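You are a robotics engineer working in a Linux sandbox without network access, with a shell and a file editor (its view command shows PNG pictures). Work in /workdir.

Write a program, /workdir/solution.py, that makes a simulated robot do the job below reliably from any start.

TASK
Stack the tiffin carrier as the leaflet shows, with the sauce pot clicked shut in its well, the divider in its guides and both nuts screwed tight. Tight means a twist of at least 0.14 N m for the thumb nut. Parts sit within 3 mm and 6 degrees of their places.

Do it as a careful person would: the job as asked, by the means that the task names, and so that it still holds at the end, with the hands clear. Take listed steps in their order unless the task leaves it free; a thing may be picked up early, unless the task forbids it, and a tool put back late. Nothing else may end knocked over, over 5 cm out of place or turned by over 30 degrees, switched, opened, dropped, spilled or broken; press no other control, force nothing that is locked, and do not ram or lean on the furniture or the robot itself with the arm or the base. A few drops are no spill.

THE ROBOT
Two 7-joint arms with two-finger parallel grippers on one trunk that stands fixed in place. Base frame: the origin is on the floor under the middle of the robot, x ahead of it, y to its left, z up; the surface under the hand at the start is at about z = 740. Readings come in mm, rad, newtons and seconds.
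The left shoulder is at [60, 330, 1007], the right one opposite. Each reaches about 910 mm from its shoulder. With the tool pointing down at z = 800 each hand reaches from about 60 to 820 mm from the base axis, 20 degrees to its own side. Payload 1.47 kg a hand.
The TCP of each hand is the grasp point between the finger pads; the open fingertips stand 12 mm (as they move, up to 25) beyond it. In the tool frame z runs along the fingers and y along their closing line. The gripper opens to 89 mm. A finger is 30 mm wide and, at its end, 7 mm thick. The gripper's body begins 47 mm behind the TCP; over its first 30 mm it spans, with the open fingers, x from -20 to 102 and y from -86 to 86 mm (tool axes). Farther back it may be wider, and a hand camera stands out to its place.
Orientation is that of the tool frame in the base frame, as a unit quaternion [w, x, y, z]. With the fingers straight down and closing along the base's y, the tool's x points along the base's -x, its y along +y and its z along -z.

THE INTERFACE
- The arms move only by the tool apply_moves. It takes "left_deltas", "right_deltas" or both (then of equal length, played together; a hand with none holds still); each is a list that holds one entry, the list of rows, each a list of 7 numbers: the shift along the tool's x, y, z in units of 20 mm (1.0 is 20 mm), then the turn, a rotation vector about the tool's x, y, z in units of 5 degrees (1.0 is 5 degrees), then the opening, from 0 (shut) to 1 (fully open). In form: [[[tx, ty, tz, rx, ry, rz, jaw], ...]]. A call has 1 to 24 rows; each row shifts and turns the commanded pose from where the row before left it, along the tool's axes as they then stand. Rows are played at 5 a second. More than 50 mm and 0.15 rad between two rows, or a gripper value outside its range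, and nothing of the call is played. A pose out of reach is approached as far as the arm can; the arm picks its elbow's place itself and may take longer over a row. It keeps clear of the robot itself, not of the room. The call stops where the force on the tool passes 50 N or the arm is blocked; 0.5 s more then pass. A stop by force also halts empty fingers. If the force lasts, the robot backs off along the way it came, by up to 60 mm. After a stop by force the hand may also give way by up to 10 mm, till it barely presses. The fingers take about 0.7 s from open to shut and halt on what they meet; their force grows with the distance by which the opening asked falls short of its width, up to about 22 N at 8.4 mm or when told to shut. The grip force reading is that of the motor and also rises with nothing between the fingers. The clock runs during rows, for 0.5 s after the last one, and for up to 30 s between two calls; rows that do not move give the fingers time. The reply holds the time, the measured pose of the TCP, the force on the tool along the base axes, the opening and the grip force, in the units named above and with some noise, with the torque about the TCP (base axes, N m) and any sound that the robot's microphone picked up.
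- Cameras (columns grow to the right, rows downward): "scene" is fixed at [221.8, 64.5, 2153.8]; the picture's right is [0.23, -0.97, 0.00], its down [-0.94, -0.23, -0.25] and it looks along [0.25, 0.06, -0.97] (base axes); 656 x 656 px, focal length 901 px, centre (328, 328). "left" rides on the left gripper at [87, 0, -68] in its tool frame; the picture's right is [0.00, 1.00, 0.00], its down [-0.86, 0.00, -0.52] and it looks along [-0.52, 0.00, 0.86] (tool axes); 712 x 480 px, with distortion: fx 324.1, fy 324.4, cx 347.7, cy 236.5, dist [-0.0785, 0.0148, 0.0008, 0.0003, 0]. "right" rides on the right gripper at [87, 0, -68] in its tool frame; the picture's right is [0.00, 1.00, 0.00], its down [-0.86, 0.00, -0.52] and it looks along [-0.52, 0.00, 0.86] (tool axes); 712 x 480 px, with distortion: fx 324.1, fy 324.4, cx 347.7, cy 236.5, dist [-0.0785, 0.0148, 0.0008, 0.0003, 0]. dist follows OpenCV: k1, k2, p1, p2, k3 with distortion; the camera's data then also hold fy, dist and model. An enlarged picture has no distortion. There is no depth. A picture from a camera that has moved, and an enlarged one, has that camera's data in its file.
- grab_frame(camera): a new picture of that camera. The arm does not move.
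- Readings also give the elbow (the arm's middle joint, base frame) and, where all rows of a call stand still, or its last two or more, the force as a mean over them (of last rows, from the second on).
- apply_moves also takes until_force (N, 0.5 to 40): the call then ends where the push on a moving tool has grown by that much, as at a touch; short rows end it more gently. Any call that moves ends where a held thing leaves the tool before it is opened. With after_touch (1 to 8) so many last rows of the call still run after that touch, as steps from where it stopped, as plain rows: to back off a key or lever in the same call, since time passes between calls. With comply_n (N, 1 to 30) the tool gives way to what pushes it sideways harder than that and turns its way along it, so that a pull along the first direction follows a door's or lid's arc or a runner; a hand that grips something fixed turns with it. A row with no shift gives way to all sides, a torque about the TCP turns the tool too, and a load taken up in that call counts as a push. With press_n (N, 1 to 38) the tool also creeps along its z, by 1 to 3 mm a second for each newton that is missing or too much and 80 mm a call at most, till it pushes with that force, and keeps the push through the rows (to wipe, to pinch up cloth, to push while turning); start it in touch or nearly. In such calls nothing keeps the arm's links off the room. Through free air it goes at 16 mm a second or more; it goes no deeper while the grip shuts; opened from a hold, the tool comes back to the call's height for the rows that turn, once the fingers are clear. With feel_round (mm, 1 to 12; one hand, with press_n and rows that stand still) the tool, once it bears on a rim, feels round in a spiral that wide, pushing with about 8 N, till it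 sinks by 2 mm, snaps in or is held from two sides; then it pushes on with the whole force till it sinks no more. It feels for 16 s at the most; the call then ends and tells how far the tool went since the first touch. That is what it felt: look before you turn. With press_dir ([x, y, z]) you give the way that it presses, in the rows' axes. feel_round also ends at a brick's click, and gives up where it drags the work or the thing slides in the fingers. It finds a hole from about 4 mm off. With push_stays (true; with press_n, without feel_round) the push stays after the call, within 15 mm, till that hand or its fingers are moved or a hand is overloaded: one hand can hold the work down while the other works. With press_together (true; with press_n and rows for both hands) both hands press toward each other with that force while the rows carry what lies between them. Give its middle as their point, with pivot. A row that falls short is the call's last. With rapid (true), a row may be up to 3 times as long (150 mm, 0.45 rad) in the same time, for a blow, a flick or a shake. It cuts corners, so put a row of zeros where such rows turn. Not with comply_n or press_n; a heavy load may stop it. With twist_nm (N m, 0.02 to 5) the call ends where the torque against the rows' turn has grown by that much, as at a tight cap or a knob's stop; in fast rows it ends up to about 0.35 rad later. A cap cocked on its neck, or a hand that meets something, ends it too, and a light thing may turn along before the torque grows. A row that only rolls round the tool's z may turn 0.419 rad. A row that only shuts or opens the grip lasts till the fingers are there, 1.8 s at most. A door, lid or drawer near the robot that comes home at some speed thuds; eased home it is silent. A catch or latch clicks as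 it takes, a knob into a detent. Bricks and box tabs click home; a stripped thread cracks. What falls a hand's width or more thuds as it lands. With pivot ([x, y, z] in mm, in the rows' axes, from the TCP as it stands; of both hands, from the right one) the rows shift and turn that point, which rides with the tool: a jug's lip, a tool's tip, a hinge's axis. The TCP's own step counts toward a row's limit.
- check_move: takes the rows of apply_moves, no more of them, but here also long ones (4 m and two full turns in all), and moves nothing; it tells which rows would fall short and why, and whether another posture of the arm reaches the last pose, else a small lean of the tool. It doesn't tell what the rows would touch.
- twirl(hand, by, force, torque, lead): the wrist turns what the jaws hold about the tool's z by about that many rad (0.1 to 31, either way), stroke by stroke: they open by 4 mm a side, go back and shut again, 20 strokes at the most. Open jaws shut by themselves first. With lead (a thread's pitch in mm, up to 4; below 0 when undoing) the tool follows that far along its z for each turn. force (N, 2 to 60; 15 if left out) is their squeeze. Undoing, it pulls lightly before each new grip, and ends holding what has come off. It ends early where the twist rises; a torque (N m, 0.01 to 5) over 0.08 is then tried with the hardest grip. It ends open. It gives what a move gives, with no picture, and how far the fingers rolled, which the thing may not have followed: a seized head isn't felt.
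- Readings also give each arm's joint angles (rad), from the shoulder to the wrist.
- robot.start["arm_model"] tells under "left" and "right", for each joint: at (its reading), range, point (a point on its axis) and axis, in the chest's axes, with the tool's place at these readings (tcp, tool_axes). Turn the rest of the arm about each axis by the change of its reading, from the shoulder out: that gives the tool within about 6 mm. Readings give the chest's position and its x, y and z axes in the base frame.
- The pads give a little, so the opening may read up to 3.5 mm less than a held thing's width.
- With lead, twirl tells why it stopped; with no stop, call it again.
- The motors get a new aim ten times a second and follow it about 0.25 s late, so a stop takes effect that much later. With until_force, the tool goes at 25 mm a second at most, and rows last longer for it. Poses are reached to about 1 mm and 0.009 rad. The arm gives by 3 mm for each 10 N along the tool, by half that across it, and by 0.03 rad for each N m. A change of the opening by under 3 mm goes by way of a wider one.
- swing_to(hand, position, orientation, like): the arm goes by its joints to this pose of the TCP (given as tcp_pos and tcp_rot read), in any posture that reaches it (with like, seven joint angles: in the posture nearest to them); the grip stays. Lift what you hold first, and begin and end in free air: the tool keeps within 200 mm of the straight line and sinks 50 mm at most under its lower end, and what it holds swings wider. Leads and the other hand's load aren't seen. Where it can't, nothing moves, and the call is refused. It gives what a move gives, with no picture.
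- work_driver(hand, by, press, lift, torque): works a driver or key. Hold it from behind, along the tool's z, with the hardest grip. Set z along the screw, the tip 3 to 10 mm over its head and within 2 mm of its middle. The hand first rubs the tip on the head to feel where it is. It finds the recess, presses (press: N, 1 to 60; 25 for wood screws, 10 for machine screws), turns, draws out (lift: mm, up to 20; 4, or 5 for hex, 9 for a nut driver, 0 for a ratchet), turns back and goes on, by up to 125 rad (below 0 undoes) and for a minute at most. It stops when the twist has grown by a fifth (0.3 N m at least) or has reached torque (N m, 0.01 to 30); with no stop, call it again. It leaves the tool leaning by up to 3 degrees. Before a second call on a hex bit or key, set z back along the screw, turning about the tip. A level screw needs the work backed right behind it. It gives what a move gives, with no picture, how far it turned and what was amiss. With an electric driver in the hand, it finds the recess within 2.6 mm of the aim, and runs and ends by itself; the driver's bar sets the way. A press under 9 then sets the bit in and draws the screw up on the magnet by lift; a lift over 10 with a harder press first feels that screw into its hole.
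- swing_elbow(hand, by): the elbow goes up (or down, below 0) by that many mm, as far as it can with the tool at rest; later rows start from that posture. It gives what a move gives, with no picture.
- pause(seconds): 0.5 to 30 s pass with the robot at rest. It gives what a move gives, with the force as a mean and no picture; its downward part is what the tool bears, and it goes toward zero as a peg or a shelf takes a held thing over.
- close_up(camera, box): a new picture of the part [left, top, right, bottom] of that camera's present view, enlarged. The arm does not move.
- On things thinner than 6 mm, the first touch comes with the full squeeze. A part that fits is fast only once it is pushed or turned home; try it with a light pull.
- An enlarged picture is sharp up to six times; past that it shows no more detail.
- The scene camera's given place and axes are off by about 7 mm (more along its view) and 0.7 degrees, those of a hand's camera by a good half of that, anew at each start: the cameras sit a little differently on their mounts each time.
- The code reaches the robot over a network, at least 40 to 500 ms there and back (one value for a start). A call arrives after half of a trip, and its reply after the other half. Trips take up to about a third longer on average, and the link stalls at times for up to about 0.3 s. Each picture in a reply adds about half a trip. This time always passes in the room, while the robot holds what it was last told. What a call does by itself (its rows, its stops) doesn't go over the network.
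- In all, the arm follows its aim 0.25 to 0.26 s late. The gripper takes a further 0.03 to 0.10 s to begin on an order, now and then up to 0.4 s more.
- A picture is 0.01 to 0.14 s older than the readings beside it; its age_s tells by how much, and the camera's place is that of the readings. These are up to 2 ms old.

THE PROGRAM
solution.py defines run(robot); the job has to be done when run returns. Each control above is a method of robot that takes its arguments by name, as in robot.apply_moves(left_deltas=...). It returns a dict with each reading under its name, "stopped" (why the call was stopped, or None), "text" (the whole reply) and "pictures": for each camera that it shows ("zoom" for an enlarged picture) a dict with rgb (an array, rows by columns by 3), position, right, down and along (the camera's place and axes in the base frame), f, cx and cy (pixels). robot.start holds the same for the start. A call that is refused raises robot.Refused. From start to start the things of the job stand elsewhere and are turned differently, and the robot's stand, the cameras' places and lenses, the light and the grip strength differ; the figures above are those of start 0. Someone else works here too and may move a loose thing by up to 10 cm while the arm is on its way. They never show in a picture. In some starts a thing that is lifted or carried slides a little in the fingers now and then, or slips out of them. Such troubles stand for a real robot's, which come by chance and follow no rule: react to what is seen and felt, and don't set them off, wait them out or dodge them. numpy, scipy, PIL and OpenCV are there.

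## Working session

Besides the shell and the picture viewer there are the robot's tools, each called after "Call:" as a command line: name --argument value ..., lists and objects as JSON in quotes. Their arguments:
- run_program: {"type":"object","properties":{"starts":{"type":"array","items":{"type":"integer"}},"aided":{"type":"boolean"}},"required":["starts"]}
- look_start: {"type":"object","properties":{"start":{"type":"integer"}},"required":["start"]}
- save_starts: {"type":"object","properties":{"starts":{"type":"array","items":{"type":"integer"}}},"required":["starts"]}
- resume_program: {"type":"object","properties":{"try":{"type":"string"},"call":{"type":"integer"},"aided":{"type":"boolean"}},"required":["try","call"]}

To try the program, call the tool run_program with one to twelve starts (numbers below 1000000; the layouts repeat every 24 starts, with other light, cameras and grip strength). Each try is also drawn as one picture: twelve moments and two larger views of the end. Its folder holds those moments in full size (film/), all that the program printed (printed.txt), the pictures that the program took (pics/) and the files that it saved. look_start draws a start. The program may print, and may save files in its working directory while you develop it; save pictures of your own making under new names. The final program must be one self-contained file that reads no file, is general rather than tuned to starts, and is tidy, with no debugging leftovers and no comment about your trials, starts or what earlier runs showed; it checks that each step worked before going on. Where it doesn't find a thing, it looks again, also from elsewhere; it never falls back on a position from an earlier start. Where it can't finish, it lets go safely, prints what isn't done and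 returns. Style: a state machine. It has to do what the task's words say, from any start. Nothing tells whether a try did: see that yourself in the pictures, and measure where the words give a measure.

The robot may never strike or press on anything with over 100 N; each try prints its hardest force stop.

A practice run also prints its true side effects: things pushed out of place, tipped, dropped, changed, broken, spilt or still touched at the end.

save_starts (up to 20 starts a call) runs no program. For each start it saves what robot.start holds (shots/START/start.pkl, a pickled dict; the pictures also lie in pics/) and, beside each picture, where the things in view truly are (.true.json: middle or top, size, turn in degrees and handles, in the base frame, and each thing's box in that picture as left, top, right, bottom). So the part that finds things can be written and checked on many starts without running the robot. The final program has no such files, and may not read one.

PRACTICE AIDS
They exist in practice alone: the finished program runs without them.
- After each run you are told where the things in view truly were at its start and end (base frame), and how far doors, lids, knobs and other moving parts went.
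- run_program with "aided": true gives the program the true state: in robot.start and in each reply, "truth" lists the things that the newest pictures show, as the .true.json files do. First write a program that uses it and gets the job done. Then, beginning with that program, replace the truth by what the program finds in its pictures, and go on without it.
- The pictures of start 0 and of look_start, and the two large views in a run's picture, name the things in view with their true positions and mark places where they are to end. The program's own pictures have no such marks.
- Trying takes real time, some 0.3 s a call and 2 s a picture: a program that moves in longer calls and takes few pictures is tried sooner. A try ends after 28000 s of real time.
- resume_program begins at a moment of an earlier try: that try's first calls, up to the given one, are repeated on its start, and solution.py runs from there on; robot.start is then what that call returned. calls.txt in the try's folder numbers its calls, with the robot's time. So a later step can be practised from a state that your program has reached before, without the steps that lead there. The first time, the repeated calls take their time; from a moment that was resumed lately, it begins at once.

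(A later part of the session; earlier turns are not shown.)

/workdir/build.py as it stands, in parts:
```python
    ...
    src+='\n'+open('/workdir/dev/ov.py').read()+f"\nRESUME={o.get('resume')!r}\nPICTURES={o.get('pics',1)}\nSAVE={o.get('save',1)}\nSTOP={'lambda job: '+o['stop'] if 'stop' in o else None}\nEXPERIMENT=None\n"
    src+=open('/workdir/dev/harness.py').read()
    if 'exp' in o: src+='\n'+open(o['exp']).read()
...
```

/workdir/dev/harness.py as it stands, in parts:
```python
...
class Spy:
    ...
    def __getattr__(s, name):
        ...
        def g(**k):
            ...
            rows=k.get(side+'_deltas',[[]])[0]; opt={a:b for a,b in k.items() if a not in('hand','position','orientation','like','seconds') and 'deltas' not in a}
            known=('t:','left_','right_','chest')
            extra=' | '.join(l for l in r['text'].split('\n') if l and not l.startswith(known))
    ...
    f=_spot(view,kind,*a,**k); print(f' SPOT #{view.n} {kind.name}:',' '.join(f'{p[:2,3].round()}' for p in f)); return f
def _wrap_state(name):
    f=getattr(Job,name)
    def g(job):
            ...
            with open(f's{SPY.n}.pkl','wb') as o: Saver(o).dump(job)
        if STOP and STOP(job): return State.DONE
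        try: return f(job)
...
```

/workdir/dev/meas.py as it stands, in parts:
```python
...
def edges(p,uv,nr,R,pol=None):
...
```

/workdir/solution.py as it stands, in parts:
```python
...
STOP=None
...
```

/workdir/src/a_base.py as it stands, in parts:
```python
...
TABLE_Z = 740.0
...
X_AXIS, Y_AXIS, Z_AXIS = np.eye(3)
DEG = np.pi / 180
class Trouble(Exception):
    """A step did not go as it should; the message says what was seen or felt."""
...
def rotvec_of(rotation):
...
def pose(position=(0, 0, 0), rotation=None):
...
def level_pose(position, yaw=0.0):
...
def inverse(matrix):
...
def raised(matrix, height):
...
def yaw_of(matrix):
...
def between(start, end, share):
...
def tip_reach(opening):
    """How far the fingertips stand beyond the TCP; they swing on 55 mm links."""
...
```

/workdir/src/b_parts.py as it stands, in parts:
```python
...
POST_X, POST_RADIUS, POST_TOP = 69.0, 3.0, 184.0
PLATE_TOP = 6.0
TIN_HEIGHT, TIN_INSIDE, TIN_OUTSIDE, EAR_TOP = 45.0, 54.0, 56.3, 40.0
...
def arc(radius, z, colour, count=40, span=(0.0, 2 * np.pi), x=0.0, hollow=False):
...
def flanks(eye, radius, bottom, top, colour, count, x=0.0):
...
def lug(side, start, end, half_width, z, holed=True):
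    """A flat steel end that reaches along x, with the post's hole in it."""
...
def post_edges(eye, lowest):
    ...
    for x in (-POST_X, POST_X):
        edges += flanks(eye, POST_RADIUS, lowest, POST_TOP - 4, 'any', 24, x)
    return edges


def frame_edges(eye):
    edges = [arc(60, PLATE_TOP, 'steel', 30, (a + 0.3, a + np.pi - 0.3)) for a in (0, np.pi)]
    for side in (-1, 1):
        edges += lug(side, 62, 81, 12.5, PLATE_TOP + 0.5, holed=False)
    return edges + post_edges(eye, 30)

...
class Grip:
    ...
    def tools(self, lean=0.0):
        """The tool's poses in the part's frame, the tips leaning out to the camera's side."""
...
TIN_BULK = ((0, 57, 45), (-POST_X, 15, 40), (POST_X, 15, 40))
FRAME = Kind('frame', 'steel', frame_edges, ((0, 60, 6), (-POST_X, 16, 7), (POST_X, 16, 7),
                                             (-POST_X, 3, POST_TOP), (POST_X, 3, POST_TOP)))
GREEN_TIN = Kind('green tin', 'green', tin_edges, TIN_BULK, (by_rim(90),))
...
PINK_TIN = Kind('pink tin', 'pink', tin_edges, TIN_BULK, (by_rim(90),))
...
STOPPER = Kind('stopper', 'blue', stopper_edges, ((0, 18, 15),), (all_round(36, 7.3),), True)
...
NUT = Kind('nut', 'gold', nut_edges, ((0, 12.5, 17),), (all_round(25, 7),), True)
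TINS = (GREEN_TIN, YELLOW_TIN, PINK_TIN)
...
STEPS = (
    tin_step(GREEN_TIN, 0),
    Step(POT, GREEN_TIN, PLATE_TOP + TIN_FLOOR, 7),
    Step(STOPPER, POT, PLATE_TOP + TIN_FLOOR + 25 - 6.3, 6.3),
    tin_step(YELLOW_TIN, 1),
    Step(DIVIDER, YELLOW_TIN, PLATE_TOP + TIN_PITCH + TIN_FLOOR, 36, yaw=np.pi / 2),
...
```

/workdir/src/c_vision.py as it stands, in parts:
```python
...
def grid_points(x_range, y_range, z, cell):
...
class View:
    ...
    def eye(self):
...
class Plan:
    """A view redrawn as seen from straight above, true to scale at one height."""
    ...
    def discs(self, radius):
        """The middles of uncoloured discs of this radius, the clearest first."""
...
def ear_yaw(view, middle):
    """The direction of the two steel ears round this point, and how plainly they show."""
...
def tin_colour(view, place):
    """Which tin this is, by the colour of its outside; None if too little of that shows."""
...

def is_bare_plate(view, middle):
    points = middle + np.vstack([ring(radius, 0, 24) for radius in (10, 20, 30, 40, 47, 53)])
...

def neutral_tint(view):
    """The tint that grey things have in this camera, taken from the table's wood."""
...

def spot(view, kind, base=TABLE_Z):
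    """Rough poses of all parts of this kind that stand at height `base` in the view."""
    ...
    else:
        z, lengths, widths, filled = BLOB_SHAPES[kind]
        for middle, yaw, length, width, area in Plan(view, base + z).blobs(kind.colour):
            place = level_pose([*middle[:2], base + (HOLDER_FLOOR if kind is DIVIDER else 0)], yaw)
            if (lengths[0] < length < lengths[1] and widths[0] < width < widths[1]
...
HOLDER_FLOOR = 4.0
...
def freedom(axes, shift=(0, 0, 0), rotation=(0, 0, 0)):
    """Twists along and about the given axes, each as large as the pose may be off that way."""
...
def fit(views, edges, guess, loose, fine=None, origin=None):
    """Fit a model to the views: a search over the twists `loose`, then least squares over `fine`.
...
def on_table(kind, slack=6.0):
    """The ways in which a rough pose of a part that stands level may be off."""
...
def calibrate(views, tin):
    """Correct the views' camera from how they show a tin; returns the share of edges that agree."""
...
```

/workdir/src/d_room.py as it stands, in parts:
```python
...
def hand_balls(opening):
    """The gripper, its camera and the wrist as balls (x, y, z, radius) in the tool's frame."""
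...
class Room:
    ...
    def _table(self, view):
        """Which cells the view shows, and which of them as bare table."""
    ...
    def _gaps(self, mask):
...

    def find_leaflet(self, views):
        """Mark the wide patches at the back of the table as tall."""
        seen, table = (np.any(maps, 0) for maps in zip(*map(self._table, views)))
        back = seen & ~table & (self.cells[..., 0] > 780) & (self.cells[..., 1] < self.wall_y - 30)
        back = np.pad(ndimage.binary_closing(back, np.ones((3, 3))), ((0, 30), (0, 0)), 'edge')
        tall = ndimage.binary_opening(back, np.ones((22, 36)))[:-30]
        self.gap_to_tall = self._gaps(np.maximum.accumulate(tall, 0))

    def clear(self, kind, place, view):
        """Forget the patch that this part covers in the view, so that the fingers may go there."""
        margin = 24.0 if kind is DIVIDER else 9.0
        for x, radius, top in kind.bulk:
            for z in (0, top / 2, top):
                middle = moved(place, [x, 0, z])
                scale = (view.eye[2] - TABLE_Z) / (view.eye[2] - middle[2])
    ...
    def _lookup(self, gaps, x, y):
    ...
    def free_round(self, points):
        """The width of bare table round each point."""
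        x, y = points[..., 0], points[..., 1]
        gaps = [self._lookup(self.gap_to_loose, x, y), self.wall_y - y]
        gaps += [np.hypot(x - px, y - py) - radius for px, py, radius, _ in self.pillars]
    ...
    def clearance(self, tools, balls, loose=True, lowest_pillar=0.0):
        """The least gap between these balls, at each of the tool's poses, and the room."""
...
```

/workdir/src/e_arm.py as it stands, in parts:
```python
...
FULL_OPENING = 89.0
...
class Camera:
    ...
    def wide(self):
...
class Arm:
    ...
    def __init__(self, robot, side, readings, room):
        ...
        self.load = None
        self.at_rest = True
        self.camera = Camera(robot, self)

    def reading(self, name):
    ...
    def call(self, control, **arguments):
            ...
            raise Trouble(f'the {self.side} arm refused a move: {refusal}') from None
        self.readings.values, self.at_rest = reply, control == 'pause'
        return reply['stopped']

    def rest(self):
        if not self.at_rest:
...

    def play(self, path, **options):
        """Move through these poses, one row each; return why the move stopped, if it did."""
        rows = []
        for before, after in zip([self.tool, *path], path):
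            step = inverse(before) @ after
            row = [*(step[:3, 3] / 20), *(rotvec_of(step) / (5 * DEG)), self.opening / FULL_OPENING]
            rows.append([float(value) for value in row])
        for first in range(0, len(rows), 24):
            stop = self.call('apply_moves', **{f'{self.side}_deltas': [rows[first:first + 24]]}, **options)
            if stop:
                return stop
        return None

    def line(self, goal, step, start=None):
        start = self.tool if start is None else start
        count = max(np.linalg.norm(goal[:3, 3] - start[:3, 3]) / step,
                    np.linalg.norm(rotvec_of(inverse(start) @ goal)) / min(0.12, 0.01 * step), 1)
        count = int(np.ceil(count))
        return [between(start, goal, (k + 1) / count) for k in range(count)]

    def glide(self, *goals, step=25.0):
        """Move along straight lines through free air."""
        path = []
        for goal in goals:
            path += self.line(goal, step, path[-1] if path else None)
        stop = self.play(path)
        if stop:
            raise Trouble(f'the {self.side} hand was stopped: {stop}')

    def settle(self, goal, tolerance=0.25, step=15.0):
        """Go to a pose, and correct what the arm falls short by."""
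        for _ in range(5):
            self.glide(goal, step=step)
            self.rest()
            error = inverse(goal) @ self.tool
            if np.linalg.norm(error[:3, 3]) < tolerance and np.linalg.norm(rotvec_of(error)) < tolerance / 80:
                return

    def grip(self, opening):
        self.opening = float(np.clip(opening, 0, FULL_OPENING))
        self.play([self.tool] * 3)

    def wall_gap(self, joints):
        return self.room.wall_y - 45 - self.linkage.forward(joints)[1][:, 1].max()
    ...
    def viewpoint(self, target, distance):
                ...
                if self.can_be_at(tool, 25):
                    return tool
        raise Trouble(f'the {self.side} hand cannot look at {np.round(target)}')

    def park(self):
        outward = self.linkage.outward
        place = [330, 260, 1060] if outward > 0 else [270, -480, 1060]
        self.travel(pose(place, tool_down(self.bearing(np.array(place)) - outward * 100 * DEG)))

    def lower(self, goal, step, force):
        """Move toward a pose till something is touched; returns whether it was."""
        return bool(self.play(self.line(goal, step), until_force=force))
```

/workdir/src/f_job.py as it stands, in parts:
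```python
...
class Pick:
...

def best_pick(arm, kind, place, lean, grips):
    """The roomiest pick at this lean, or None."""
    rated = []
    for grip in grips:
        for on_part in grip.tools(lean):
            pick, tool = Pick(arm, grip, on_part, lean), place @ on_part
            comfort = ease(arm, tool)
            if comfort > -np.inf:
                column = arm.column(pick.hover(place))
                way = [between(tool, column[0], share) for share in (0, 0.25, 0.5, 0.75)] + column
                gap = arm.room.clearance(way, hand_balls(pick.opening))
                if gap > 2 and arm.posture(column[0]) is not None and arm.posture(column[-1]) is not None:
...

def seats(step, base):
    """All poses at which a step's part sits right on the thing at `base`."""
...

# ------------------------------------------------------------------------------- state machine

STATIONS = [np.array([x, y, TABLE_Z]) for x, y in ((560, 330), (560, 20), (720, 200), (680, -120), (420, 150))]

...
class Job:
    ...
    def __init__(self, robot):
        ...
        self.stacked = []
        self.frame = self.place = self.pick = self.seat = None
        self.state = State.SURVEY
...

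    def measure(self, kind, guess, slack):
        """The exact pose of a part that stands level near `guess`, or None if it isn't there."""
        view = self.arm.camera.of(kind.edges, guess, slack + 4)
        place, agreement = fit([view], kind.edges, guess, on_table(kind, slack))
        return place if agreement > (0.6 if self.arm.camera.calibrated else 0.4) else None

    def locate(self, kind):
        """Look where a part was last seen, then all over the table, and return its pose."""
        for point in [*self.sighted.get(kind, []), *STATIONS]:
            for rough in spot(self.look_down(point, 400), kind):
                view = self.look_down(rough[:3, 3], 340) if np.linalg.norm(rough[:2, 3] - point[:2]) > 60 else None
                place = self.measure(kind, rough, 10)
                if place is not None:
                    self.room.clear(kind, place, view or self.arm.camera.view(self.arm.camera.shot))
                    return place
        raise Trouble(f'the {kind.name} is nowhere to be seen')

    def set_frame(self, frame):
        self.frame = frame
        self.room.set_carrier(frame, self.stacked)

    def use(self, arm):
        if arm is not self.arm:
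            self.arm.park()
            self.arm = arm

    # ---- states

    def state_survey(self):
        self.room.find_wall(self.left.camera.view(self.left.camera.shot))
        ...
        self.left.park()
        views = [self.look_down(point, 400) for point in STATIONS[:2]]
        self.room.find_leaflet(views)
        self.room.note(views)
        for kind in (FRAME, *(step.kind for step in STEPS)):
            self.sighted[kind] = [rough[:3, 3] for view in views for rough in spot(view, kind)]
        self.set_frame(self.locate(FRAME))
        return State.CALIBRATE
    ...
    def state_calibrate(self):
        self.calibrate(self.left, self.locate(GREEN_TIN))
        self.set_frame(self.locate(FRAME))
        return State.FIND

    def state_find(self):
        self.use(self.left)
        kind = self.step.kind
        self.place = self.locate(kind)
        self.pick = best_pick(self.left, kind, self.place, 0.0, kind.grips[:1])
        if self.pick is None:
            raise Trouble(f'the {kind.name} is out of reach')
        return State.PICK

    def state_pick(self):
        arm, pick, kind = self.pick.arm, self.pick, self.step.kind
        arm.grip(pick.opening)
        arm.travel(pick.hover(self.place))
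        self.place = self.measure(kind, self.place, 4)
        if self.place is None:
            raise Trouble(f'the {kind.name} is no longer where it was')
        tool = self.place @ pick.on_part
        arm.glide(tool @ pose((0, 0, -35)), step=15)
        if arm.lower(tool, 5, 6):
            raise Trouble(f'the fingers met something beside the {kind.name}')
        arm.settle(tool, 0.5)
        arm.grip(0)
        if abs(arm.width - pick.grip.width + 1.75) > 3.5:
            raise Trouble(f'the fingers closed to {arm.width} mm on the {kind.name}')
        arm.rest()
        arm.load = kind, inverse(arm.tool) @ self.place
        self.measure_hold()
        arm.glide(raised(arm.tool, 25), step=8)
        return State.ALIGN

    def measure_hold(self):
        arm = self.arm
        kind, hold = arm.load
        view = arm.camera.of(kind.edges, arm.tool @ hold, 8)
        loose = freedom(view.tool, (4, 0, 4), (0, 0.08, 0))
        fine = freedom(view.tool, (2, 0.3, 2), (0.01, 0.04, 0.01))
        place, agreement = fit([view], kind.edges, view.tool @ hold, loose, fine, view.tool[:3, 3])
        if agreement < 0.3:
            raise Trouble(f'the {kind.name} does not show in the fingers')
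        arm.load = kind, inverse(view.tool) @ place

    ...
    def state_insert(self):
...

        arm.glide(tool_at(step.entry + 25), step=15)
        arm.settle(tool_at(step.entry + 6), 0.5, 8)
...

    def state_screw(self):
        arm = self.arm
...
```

View /workdir/dev/o.png

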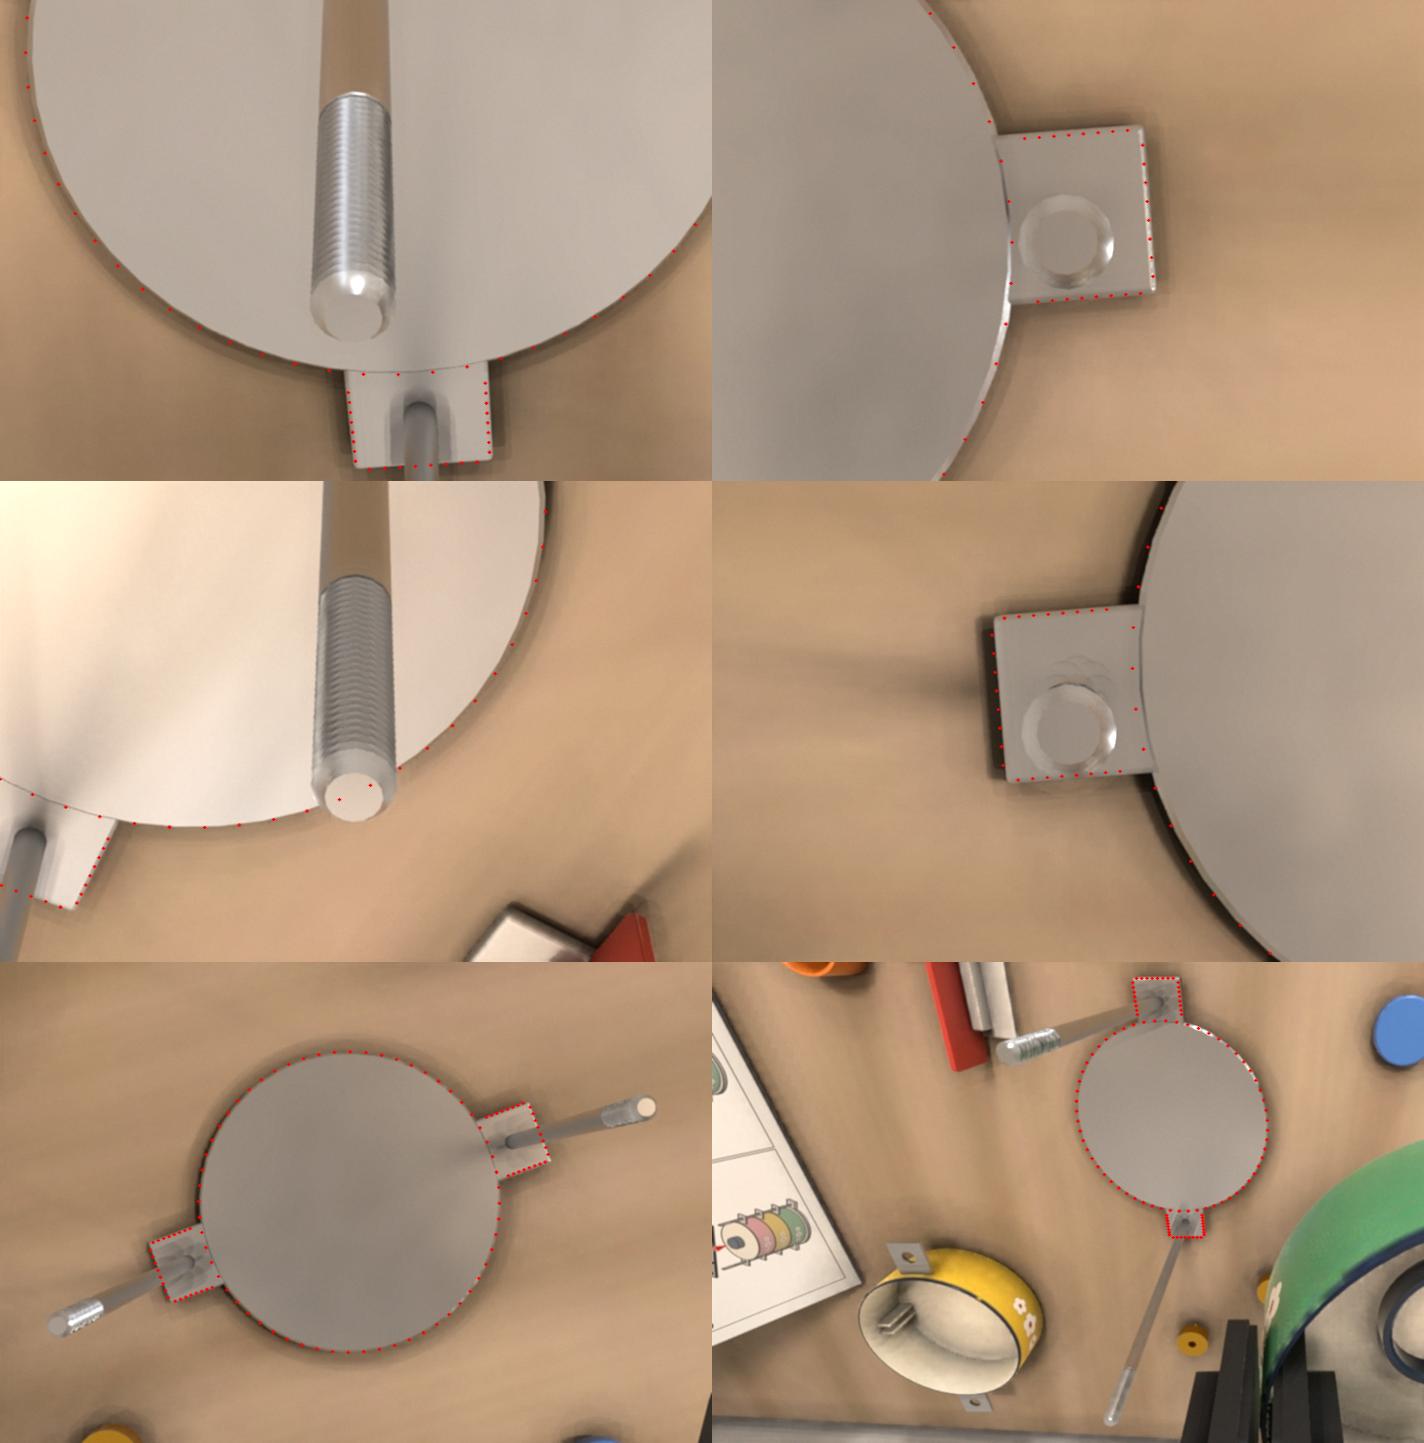

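```bash
cd /workdir; python3 - <<'E'
p='src/b_parts.py'; s=open(p).read()
s=s.replace("PLATE_TOP = 6.0","PLATE_TOP = 8.0")
s=s.replace('''        edges += flanks(eye, POST_RADIUS, lowest, POST_TOP - 4, 'any', 24, x)
''','''        edges += flanks(eye, POST_RADIUS, lowest, POST_TOP - 3, 'any', 16, x)
        edges.append(arc(2, POST_TOP, 'any', 16, x=x))
''')
s=s.replace("arc(60, PLATE_TOP, 'steel', 30,","arc(60, 6.7, 'steel', 30,").replace("lug(side, 62, 81, 12.5, PLATE_TOP + 0.5, holed=False)","lug(side, 62, 81, 13, 6, holed=False)")
s=s.replace("((0, 60, 6), (-POST_X, 16, 7), (POST_X, 16, 7),","((0, 60, 8), (-POST_X, 16, 6), (POST_X, 16, 6),")
open(p,'w').write(s)

p='src/c_vision.py'; s=open(p).read()
a=s.index('def is_bare_plate'); b=s.index('def neutral_tint'); s=s[:a]+s[b:]
a=s.index('def spot('); b=s.index("    else:\n        z, lengths")
s=s[:a]+'''def spot(view, kind, expected=()):
    """Rough poses of all parts of this kind that stand on the table in the view.

    A tin whose colour doesn't show counts only if it stands at one of the expected points.
    """
    found = []
    if kind is FRAME:
        for middle in Plan(view, TABLE_Z + PLATE_TOP).discs(60):
            yaw, score = ear_yaw(view, middle)
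            place = level_pose([*middle[:2], TABLE_Z], yaw)
            if score > 0.25 and tin_colour(view, place) is None:
                found.append(place)
    elif kind in TINS:
        for middle in Plan(view, TABLE_Z + TIN_HEIGHT).discs(TIN_INSIDE):
            yaw, score = ear_yaw(view, middle - Z_AXIS * (TIN_HEIGHT - EAR_TOP))
            place = level_pose([*middle[:2], TABLE_Z], yaw)
            colour = tin_colour(view, place)
            known = any(np.linalg.norm(point[:2] - middle[:2]) < 35 for point in expected)
            if score > 0.25 and (colour is kind or colour is None and known):
                found.append(place)
'''+s[b:]
s=s.replace("Plan(view, base + z).blobs","Plan(view, TABLE_Z + z).blobs").replace("base + (HOLDER_FLOOR","TABLE_Z + (HOLDER_FLOOR")
open(p,'w').write(s)

p='src/d_room.py'; s=open(p).read()
a=s.index('    def find_leaflet'); b=s.index('    def clear(self')
s=s[:a]+'''    def find_leaflet(self, views):
        """Mark the wide patches at the back of the table as tall."""
        table = np.any([self._table(view)[1] for view in views], 0)
        back = ~ndimage.binary_opening(table, np.ones((4, 4))) & (self.cells[..., 0] > 800)
        tall = ndimage.binary_opening(np.pad(back, ((0, 30), (0, 0)), 'edge'), np.ones((30, 36)))[:-30]
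        self.gap_to_tall = self._gaps(tall & (self.cells[..., 1] < self.wall_y - 30))

    def is_open_table(self, point):
        """Whether a loose part could stand here."""
        x, y = point[:2]
        return (self._lookup(self.gap_to_tall, x, y) > 0 and y < self.wall_y
                and all(np.hypot(x - px, y - py) > radius for px, py, radius, _ in self.pillars))

'''+s[b:]
s=s.replace("gaps = [self._lookup(self.gap_to_loose, x, y), self.wall_y - y]","gaps = [self._lookup(self.gap_to_loose, x, y), self.wall_y - y]")
open(p,'w').write(s)

p='src/e_arm.py'; s=open(p).read()
s=s.replace('''        self.at_rest = True
        self.camera''','''        self.at_rest = True
        self.aim = self.tool
        self.camera''')
s=s.replace('''        self.readings.values, self.at_rest = reply, control == 'pause'
''','''        self.readings.values, self.at_rest = reply, control == 'pause'
        if not self.at_rest:
            self.aim = self.tool
''')
a=s.index('    def play(self'); b=s.index('    def wall_gap')
s=s[:a]+'''    def play(self, path, **options):
        """Move through these poses, one row each; return why the move stopped, if it did.

        Rows start from the commanded pose, which the measured one scatters round; `aim` keeps track of it.
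        """
        rows = []
        for before, after in zip([self.aim, *path], path):
            step = inverse(before) @ after
            row = [*(step[:3, 3] / 20), *(rotvec_of(step) / (5 * DEG)), self.opening / FULL_OPENING]
            rows.append([float(value) for value in row])
        for first in range(0, len(rows), 24):
            stop = self.call('apply_moves', **{f'{self.side}_deltas': [rows[first:first + 24]]}, **options)
            if stop:
                return stop
        yields = 'comply_n' in options or 'press_n' in options
        if not yields and np.linalg.norm(path[-1][:3, 3] - self.tool[:3, 3]) < 3:
            self.aim = between(path[-1], self.tool, 0.2)
        return None

    def line(self, goal, step, start=None):
        start = self.aim if start is None else start
        count = max(np.linalg.norm(goal[:3, 3] - start[:3, 3]) / step,
                    np.linalg.norm(rotvec_of(inverse(start) @ goal)) / min(0.12, 0.01 * step), 1)
        count = int(np.ceil(count))
        return [between(start, goal, (k + 1) / count) for k in range(count)]

    def glide(self, *goals, step=25.0):
        """Move along straight lines through free air."""
        path = []
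        for goal in goals:
            path += self.line(goal, step, path[-1] if path else None)
        stop = self.play(path)
        if stop:
            raise Trouble(f'the {self.side} hand was stopped: {stop}')

    def grip(self, opening):
        self.opening = float(np.clip(opening, 0, FULL_OPENING))
        self.play([self.aim] * 2)

'''+s[b:]
s=s.replace('''    def lower(self, goal, step, force):
        """Move toward a pose till something is touched; returns whether it was."""
        return bool(self.play(self.line(goal, step), until_force=force))''','''    def lower(self, goal, step, force, **options):
        """Move toward a pose till something is touched; returns whether it was."""
        return bool(self.play(self.line(goal, step), until_force=force, **options))''')
open(p,'w').write(s)

p='src/f_job.py'; s=open(p).read()
s=s.replace("((560, 330), (560, 20), (720, 200), (680, -120), (420, 150))","((620, 330), (520, 60), (700, -85), (740, 180), (430, 330), (420, -60))")
s=s.replace("STATIONS[:2]","STATIONS[:3]")
a=s.index('    def measure(self'); b=s.index('    def set_frame')
s=s[:a]+'''    def measure(self, kind, guess, slack):
        """The exact pose of a part that stands level near `guess`, or None if it isn't there."""
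        camera = self.arm.camera
        view = camera.of(kind.edges, guess, slack + 4)
        place, agreement = fit([view], kind.edges, guess, on_table(kind, slack))
        if not camera.calibrated:
            fine = freedom(np.eye(3), (5, 5, 5), (0.02, 0.02, 0.02))
            agreement = fit([view], kind.edges, place, freedom(np.eye(3), (2, 2, 6)), fine)[1]
        return place if agreement > 0.55 else None

    def sight(self, view, kind):
        places = spot(view, kind, self.sighted.get(kind, ()))
        return [place for place in places if kind is FRAME or self.room.is_open_table(place[:3, 3])]

    def locate(self, kind):
        """Look where a part was last seen, then all over the table, and return its pose."""
        for point in [*self.sighted[kind], *STATIONS]:
            view = self.look_down(point, 380)
            for rough in sorted(self.sight(view, kind), key=lambda place: np.linalg.norm(place[:3, 3] - point)):
                if np.linalg.norm(rough[:3, 3] - point) > 40:
                    point, view = rough[:3, 3], self.look_down(rough[:3, 3], 380)
                place = self.measure(kind, rough, 10)
                if place is not None:
                    self.room.clear(kind, place, view)
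                    self.sighted[kind].insert(0, place[:3, 3])
                    return place
        raise Trouble(f'the {kind.name} is nowhere to be seen')

'''+s[b:]
s=s.replace('''        for kind in (FRAME, *(step.kind for step in STEPS)):
            self.sighted[kind] = [rough[:3, 3] for view in views for rough in spot(view, kind)]
''','''        for kind in {FRAME, *(step.kind for step in STEPS)}:
            self.sighted[kind] = likeliest([rough[:3, 3] for view in views for rough in self.sight(view, kind)])
''')
s=s.replace('''# ------------------------------------------------------------------------------- state machine
''','''def likeliest(points):
    """One point for each cluster of sightings, the most often seen first."""
    clusters = []
    for point in points:
        near = [cluster for cluster in clusters if np.linalg.norm(cluster[0] - point) < 30]
        if near:
            near[0].append(point)
        else:
            clusters.append([point])
    return [np.mean(cluster, 0) for cluster in sorted(clusters, key=len, reverse=True)]


def relay_place(pick, assembler, kind, place):
    """A free spot where this pick can set the part down and the assembling arm can take it upright."""
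    room = assembler.room
    points = grid_points((380, 720), (-160, 420), TABLE_Z, 20).reshape(-1, 3)
    width = room.free_round(points) - kind.radius
    span = np.linalg.norm((points - assembler.linkage.shoulder)[:, :2], axis=1)
    merit = np.minimum(width, 45) - np.linalg.norm(points - place[:3, 3], axis=1) / 10
    merit[(width < 12) | (span > 640)] = -np.inf
    for index in np.argsort(-merit)[:min(40, np.isfinite(merit).sum())]:
        for swerve in (0, 25, -25, 50, -50):
            target = level_pose(points[index], yaw_of(place) + swerve * DEG)
            if pick.room_at(target) > 6 and best_pick(assembler, kind, target, 0.0, kind.grips[:1]):
                return target
    raise Trouble(f'there is no free spot to set the {kind.name} down')


# ------------------------------------------------------------------------------- state machine
''')
a=s.index('def best_pick'); b=s.index('def seats(')
s=s[:a]+'''def best_pick(arm, kind, place, lean, grips):
    """The roomiest and easiest pick at this lean, or None."""
    rated = []
    for pick in (Pick(arm, grip, on_part, lean) for grip in grips for on_part in grip.tools(lean)):
        gap = pick.room_at(place)
        if gap > 2:
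            rated.append((ease(arm, place @ pick.on_part) + min(gap, 15), pick))
    return max(rated, key=lambda entry: entry[0])[1] if rated else None


'''+s[b:]
s=s.replace('''        return tool


def ease''','''        return tool

    def room_at(self, place):
        """The least gap round the open hand on its way down to the part; -inf if it is out of reach."""
        tool = place @ self.on_part
        if self.arm.posture(tool) is None:
            return -np.inf
        column = self.arm.column(self.hover(place))
        if self.arm.posture(column[0]) is None or self.arm.posture(column[-1]) is None:
            return -np.inf
        way = [between(tool, column[0], share) for share in (0, 0.25, 0.5, 0.75)] + column
        return self.arm.room.clearance(way, hand_balls(self.opening))


def ease''')
a=s.index('    def state_find'); b=s.index('    def measure_hold')
s=s[:a]+'''    def state_find(self):
        self.use(self.left)
        kind = self.step.kind
        self.place = self.locate(kind)
        self.pick = best_pick(self.left, kind, self.place, 0.0, kind.grips[:1])
        self.relay_to = None
        for lean, arm in itertools.product(np.arange(0, 55, 10) * DEG, (self.left, self.right)):
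            if self.pick is None:
                self.pick = best_pick(arm, kind, self.place, lean, kind.grips)
                if self.pick:
                    self.relay_to = relay_place(self.pick, self.left, kind, self.place)
        if self.pick is None:
            raise Trouble(f'the {kind.name} is out of reach')
        return State.PICK

    def state_pick(self):
        arm, pick, kind = self.pick.arm, self.pick, self.step.kind
        self.use(arm)
        arm.grip(pick.opening)
        arm.travel(pick.hover(self.place))
        self.place = self.measure(kind, self.place, 4)
        if self.place is None:
            raise Trouble(f'the {kind.name} is no longer where it was')
        tool = self.place @ pick.on_part
        arm.glide(tool @ pose((0, 0, -35)), step=15)
        if arm.lower(tool, 5, 6):
            raise Trouble(f'the fingers met something beside the {kind.name}')
        arm.grip(0)
        if abs(arm.width - pick.grip.width + 1.75) > 3.5:
            raise Trouble(f'the fingers closed to {arm.width} mm on the {kind.name}')
        arm.rest()
        arm.load = kind, inverse(arm.tool) @ self.place
        self.measure_hold()
        arm.glide(raised(arm.aim, 25), step=8)
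        return State.ALIGN if self.relay_to is None else State.RELAY

    def state_relay(self):
        arm, (kind, hold) = self.arm, self.arm.load
        arm.travel(raised(self.relay_to, 60) @ inverse(hold))
        self.measure_hold()
        tool = self.relay_to @ inverse(arm.load[1])
        arm.glide(raised(tool, 8), step=12)
        arm.lower(raised(tool, -4), 1, 2)
        self.sighted[kind].insert(0, self.relay_to[:3, 3])
        arm.grip(self.pick.opening)
        arm.load = None
        arm.glide(arm.aim @ pose((0, 0, -50)), step=15)
        return State.FIND

'''+s[b:]
s=s.replace("self.frame = self.place = self.pick = self.seat = None","self.frame = self.place = self.pick = self.relay_to = self.seat = None")
s=s.replace('''        self.calibrate(self.left, self.locate(GREEN_TIN))
        self.set_frame(self.locate(FRAME))
''','''        self.calibrate(self.left, self.locate(GREEN_TIN))
        tin = self.locate(PINK_TIN)
        self.use(self.right)
        self.calibrate(self.right, tin)
        self.use(self.left)
        self.set_frame(self.locate(FRAME))
''')
a=s.index("        arm.glide(tool_at(step.entry + 25)"); b=s.index('    def state_screw')
s=s[:a]+'''        arm.glide(tool_at(step.entry + 25), tool_at(step.entry + 8), step=15)
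        self.measure_hold()
        arm.glide(tool_at(step.entry + 4), step=4)
        if step.kind is NUT:
            arm.lower(tool_at(step.entry - 8), 1, 3)
            return State.SCREW
        touched = arm.lower(tool_at(step.entry - 5), 1, 3)
        print('entry', touched, (arm.tool @ arm.load[1])[2, 3] - self.seat[2, 3])
        if step.entry > 12 and not touched:
            touched = arm.lower(tool_at(8), 4, 8, comply_n=2)
            print('slide', touched, (arm.tool @ arm.load[1])[2, 3] - self.seat[2, 3])
        if not touched:
            touched = arm.lower(tool_at(-8), 1, 4)
        arm.rest()
        height = (arm.tool @ arm.load[1])[2, 3] - self.seat[2, 3]
        print('seated at', touched, height)
        arm.camera.wide()
        if height > 7 or not touched:
            raise Trouble('not seated')
        arm.grip(self.pick.grip.width + 8)
        arm.load = None
        arm.glide(raised(arm.aim, 40), step=10)
        return State.PRESS if step.kind is STOPPER else State.CHECK

    def state_press(self):
        arm = self.arm
        arm.grip(0)
        top = pose(self.seat[:3, 3] + Z_AXIS * (15 + tip_reach(0)), arm.tool[:3, :3])
        arm.glide(raised(top, 10), step=10)
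        arm.lower(raised(top, -2), 1, 3)
        for _ in range(10):
            arm.glide(raised(arm.aim, -1.5), step=0.5)
            if arm.force()[2] > 30:
                break
        arm.glide(raised(top, 40), step=10)
        return State.CHECK

'''+s[b:]
open(p,'w').write(s)
p='dev/harness.py'; s=open(p).read()
s=s.replace("known=('t:','left_','right_','chest')","known=('t:','left_','right_','chest','left joints allow','right joints allow')")
s=s.replace("def _wrap_state(name):","""def dump_room(job):
    r=job.room; im=np.full(r.taken.shape+(3,),230,np.uint8); im[r.taken]=(60,60,60); im[r.gap_to_tall<0]=(0,0,200); im[:,r.cells[0,:,1]>=r.wall_y]=(200,100,0)
    cv2.imwrite(f'room{SPY.n:04d}.png',cv2.resize(im[::-1,::-1],None,fx=2,fy=2,interpolation=cv2.INTER_NEAREST))
def _wrap_state(name):""")
s=s.replace("        if STOP and","        if name in('state_pick','state_calibrate'): dump_room(job)\n        if name=='state_pick': p=job.pick; print(' PICK',p.arm.side,'lean',round(p.lean/DEG),'at',(job.place@p.on_part)[:3,3],'heading',round(yaw_of(job.place@p.on_part)/DEG),'gap',round(p.room_at(job.place),1),'relay',None if job.relay_to is None else job.relay_to[:2,3])\n        if STOP and")
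open(p,'w').write(s)
E
python3 build.py
```

```text
(no output)
```

Call:
run_program --starts '[0]' --aided true

```text
start 0: the program ran to its end; ended at 398 s after 258 calls; force stops 0; side effects: none; picture: runs/010_start0/film.png
truly, at the start (base frame, mm): tiffin frame middle [605.0, 175.0, 832.0], turned -86.0 degrees; green tiffin tin middle [427.0, 404.0, 762.0], turned -100.0 degrees; yellow tiffin tin middle [774.0, 336.0, 762.0], turned -87.0 degrees; pink tiffin tin middle [547.0, -111.0, 762.0], turned -106.0 degrees; divider middle [715.0, 97.0, 761.0], turned -91.0 degrees; sauce pot middle [785.0, 88.0, 752.0], turned -12.0 degrees; tiffin lid middle [715.0, -46.0, 752.0], turned -97.0 degrees; tiffin handle middle [766.0, -169.0, 761.0], turned 16.0 degrees; sauce pot stopper middle [471.0, 110.0, 747.0], turned 154.0 degrees; thumb nut middle [534.0, 293.0, 748.0], turned -172.0 degrees; thumb nut middle [596.0, 349.0, 748.0], turned -76.0 degrees; pink hood middle [560.0, -255.0, 763.0], turned -90.0 degrees; teal hood middle [645.0, -255.0, 763.0], turned -90.0 degrees; divider holder middle [715.0, 97.0, 748.0], turned -91.0 degrees; pink collar middle [560.0, -340.0, 749.0], turned -90.0 degrees; yellow hood middle [730.0, -255.0, 763.0], turned -90.0 degrees
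truly, at the end (base frame, mm): tiffin frame middle [605.0, 175.0, 832.0], turned -86.0 degrees; green tiffin tin middle [607.0, 176.0, 770.0], turned 94.0 degrees; yellow tiffin tin middle [774.0, 336.0, 762.0], turned -87.0 degrees; pink tiffin tin middle [537.0, -141.0, 762.0], turned -101.0 degrees; divider middle [715.0, 97.0, 761.0], turned -91.0 degrees; sauce pot middle [606.0, 177.0, 764.0], turned -8.0 degrees; tiffin lid middle [715.0, -46.0, 752.0], turned -97.0 degrees; tiffin handle middle [766.0, -169.0, 761.0], turned 16.0 degrees; sauce pot stopper middle [606.0, 177.0, 779.0], turned -173.0 degrees; thumb nut middle [534.0, 293.0, 748.0], turned -172.0 degrees; thumb nut middle [596.0, 349.0, 748.0], turned -76.0 degrees; divider holder middle [715.0, 97.0, 748.0], turned -91.0 degrees; leaflet middle [959.0, 112.0, 873.0], turned -87.0 degrees; pink baby bottle middle [560.0, -425.0, 796.0], turned -90.0 degrees; pink collar middle [560.0, -340.0, 749.0], turned -90.0 degrees
^
  File "solution.py", line 1134, in travel
    self.swing(column[-1])
    ~~~~~~~~~~^^^^^^^^^^^^
  File "solution.py", line 1122, in swing
    raise Trouble(f'the {self.side} arm has no clear way to {np.round(goal[:3, 3])}')
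<run_path>.Trouble: the left arm has no clear way to [ 706.  359. 1025.]

!! TROUBLE state_pick the left arm has no clear way to [ 706.  359. 1025.]
```

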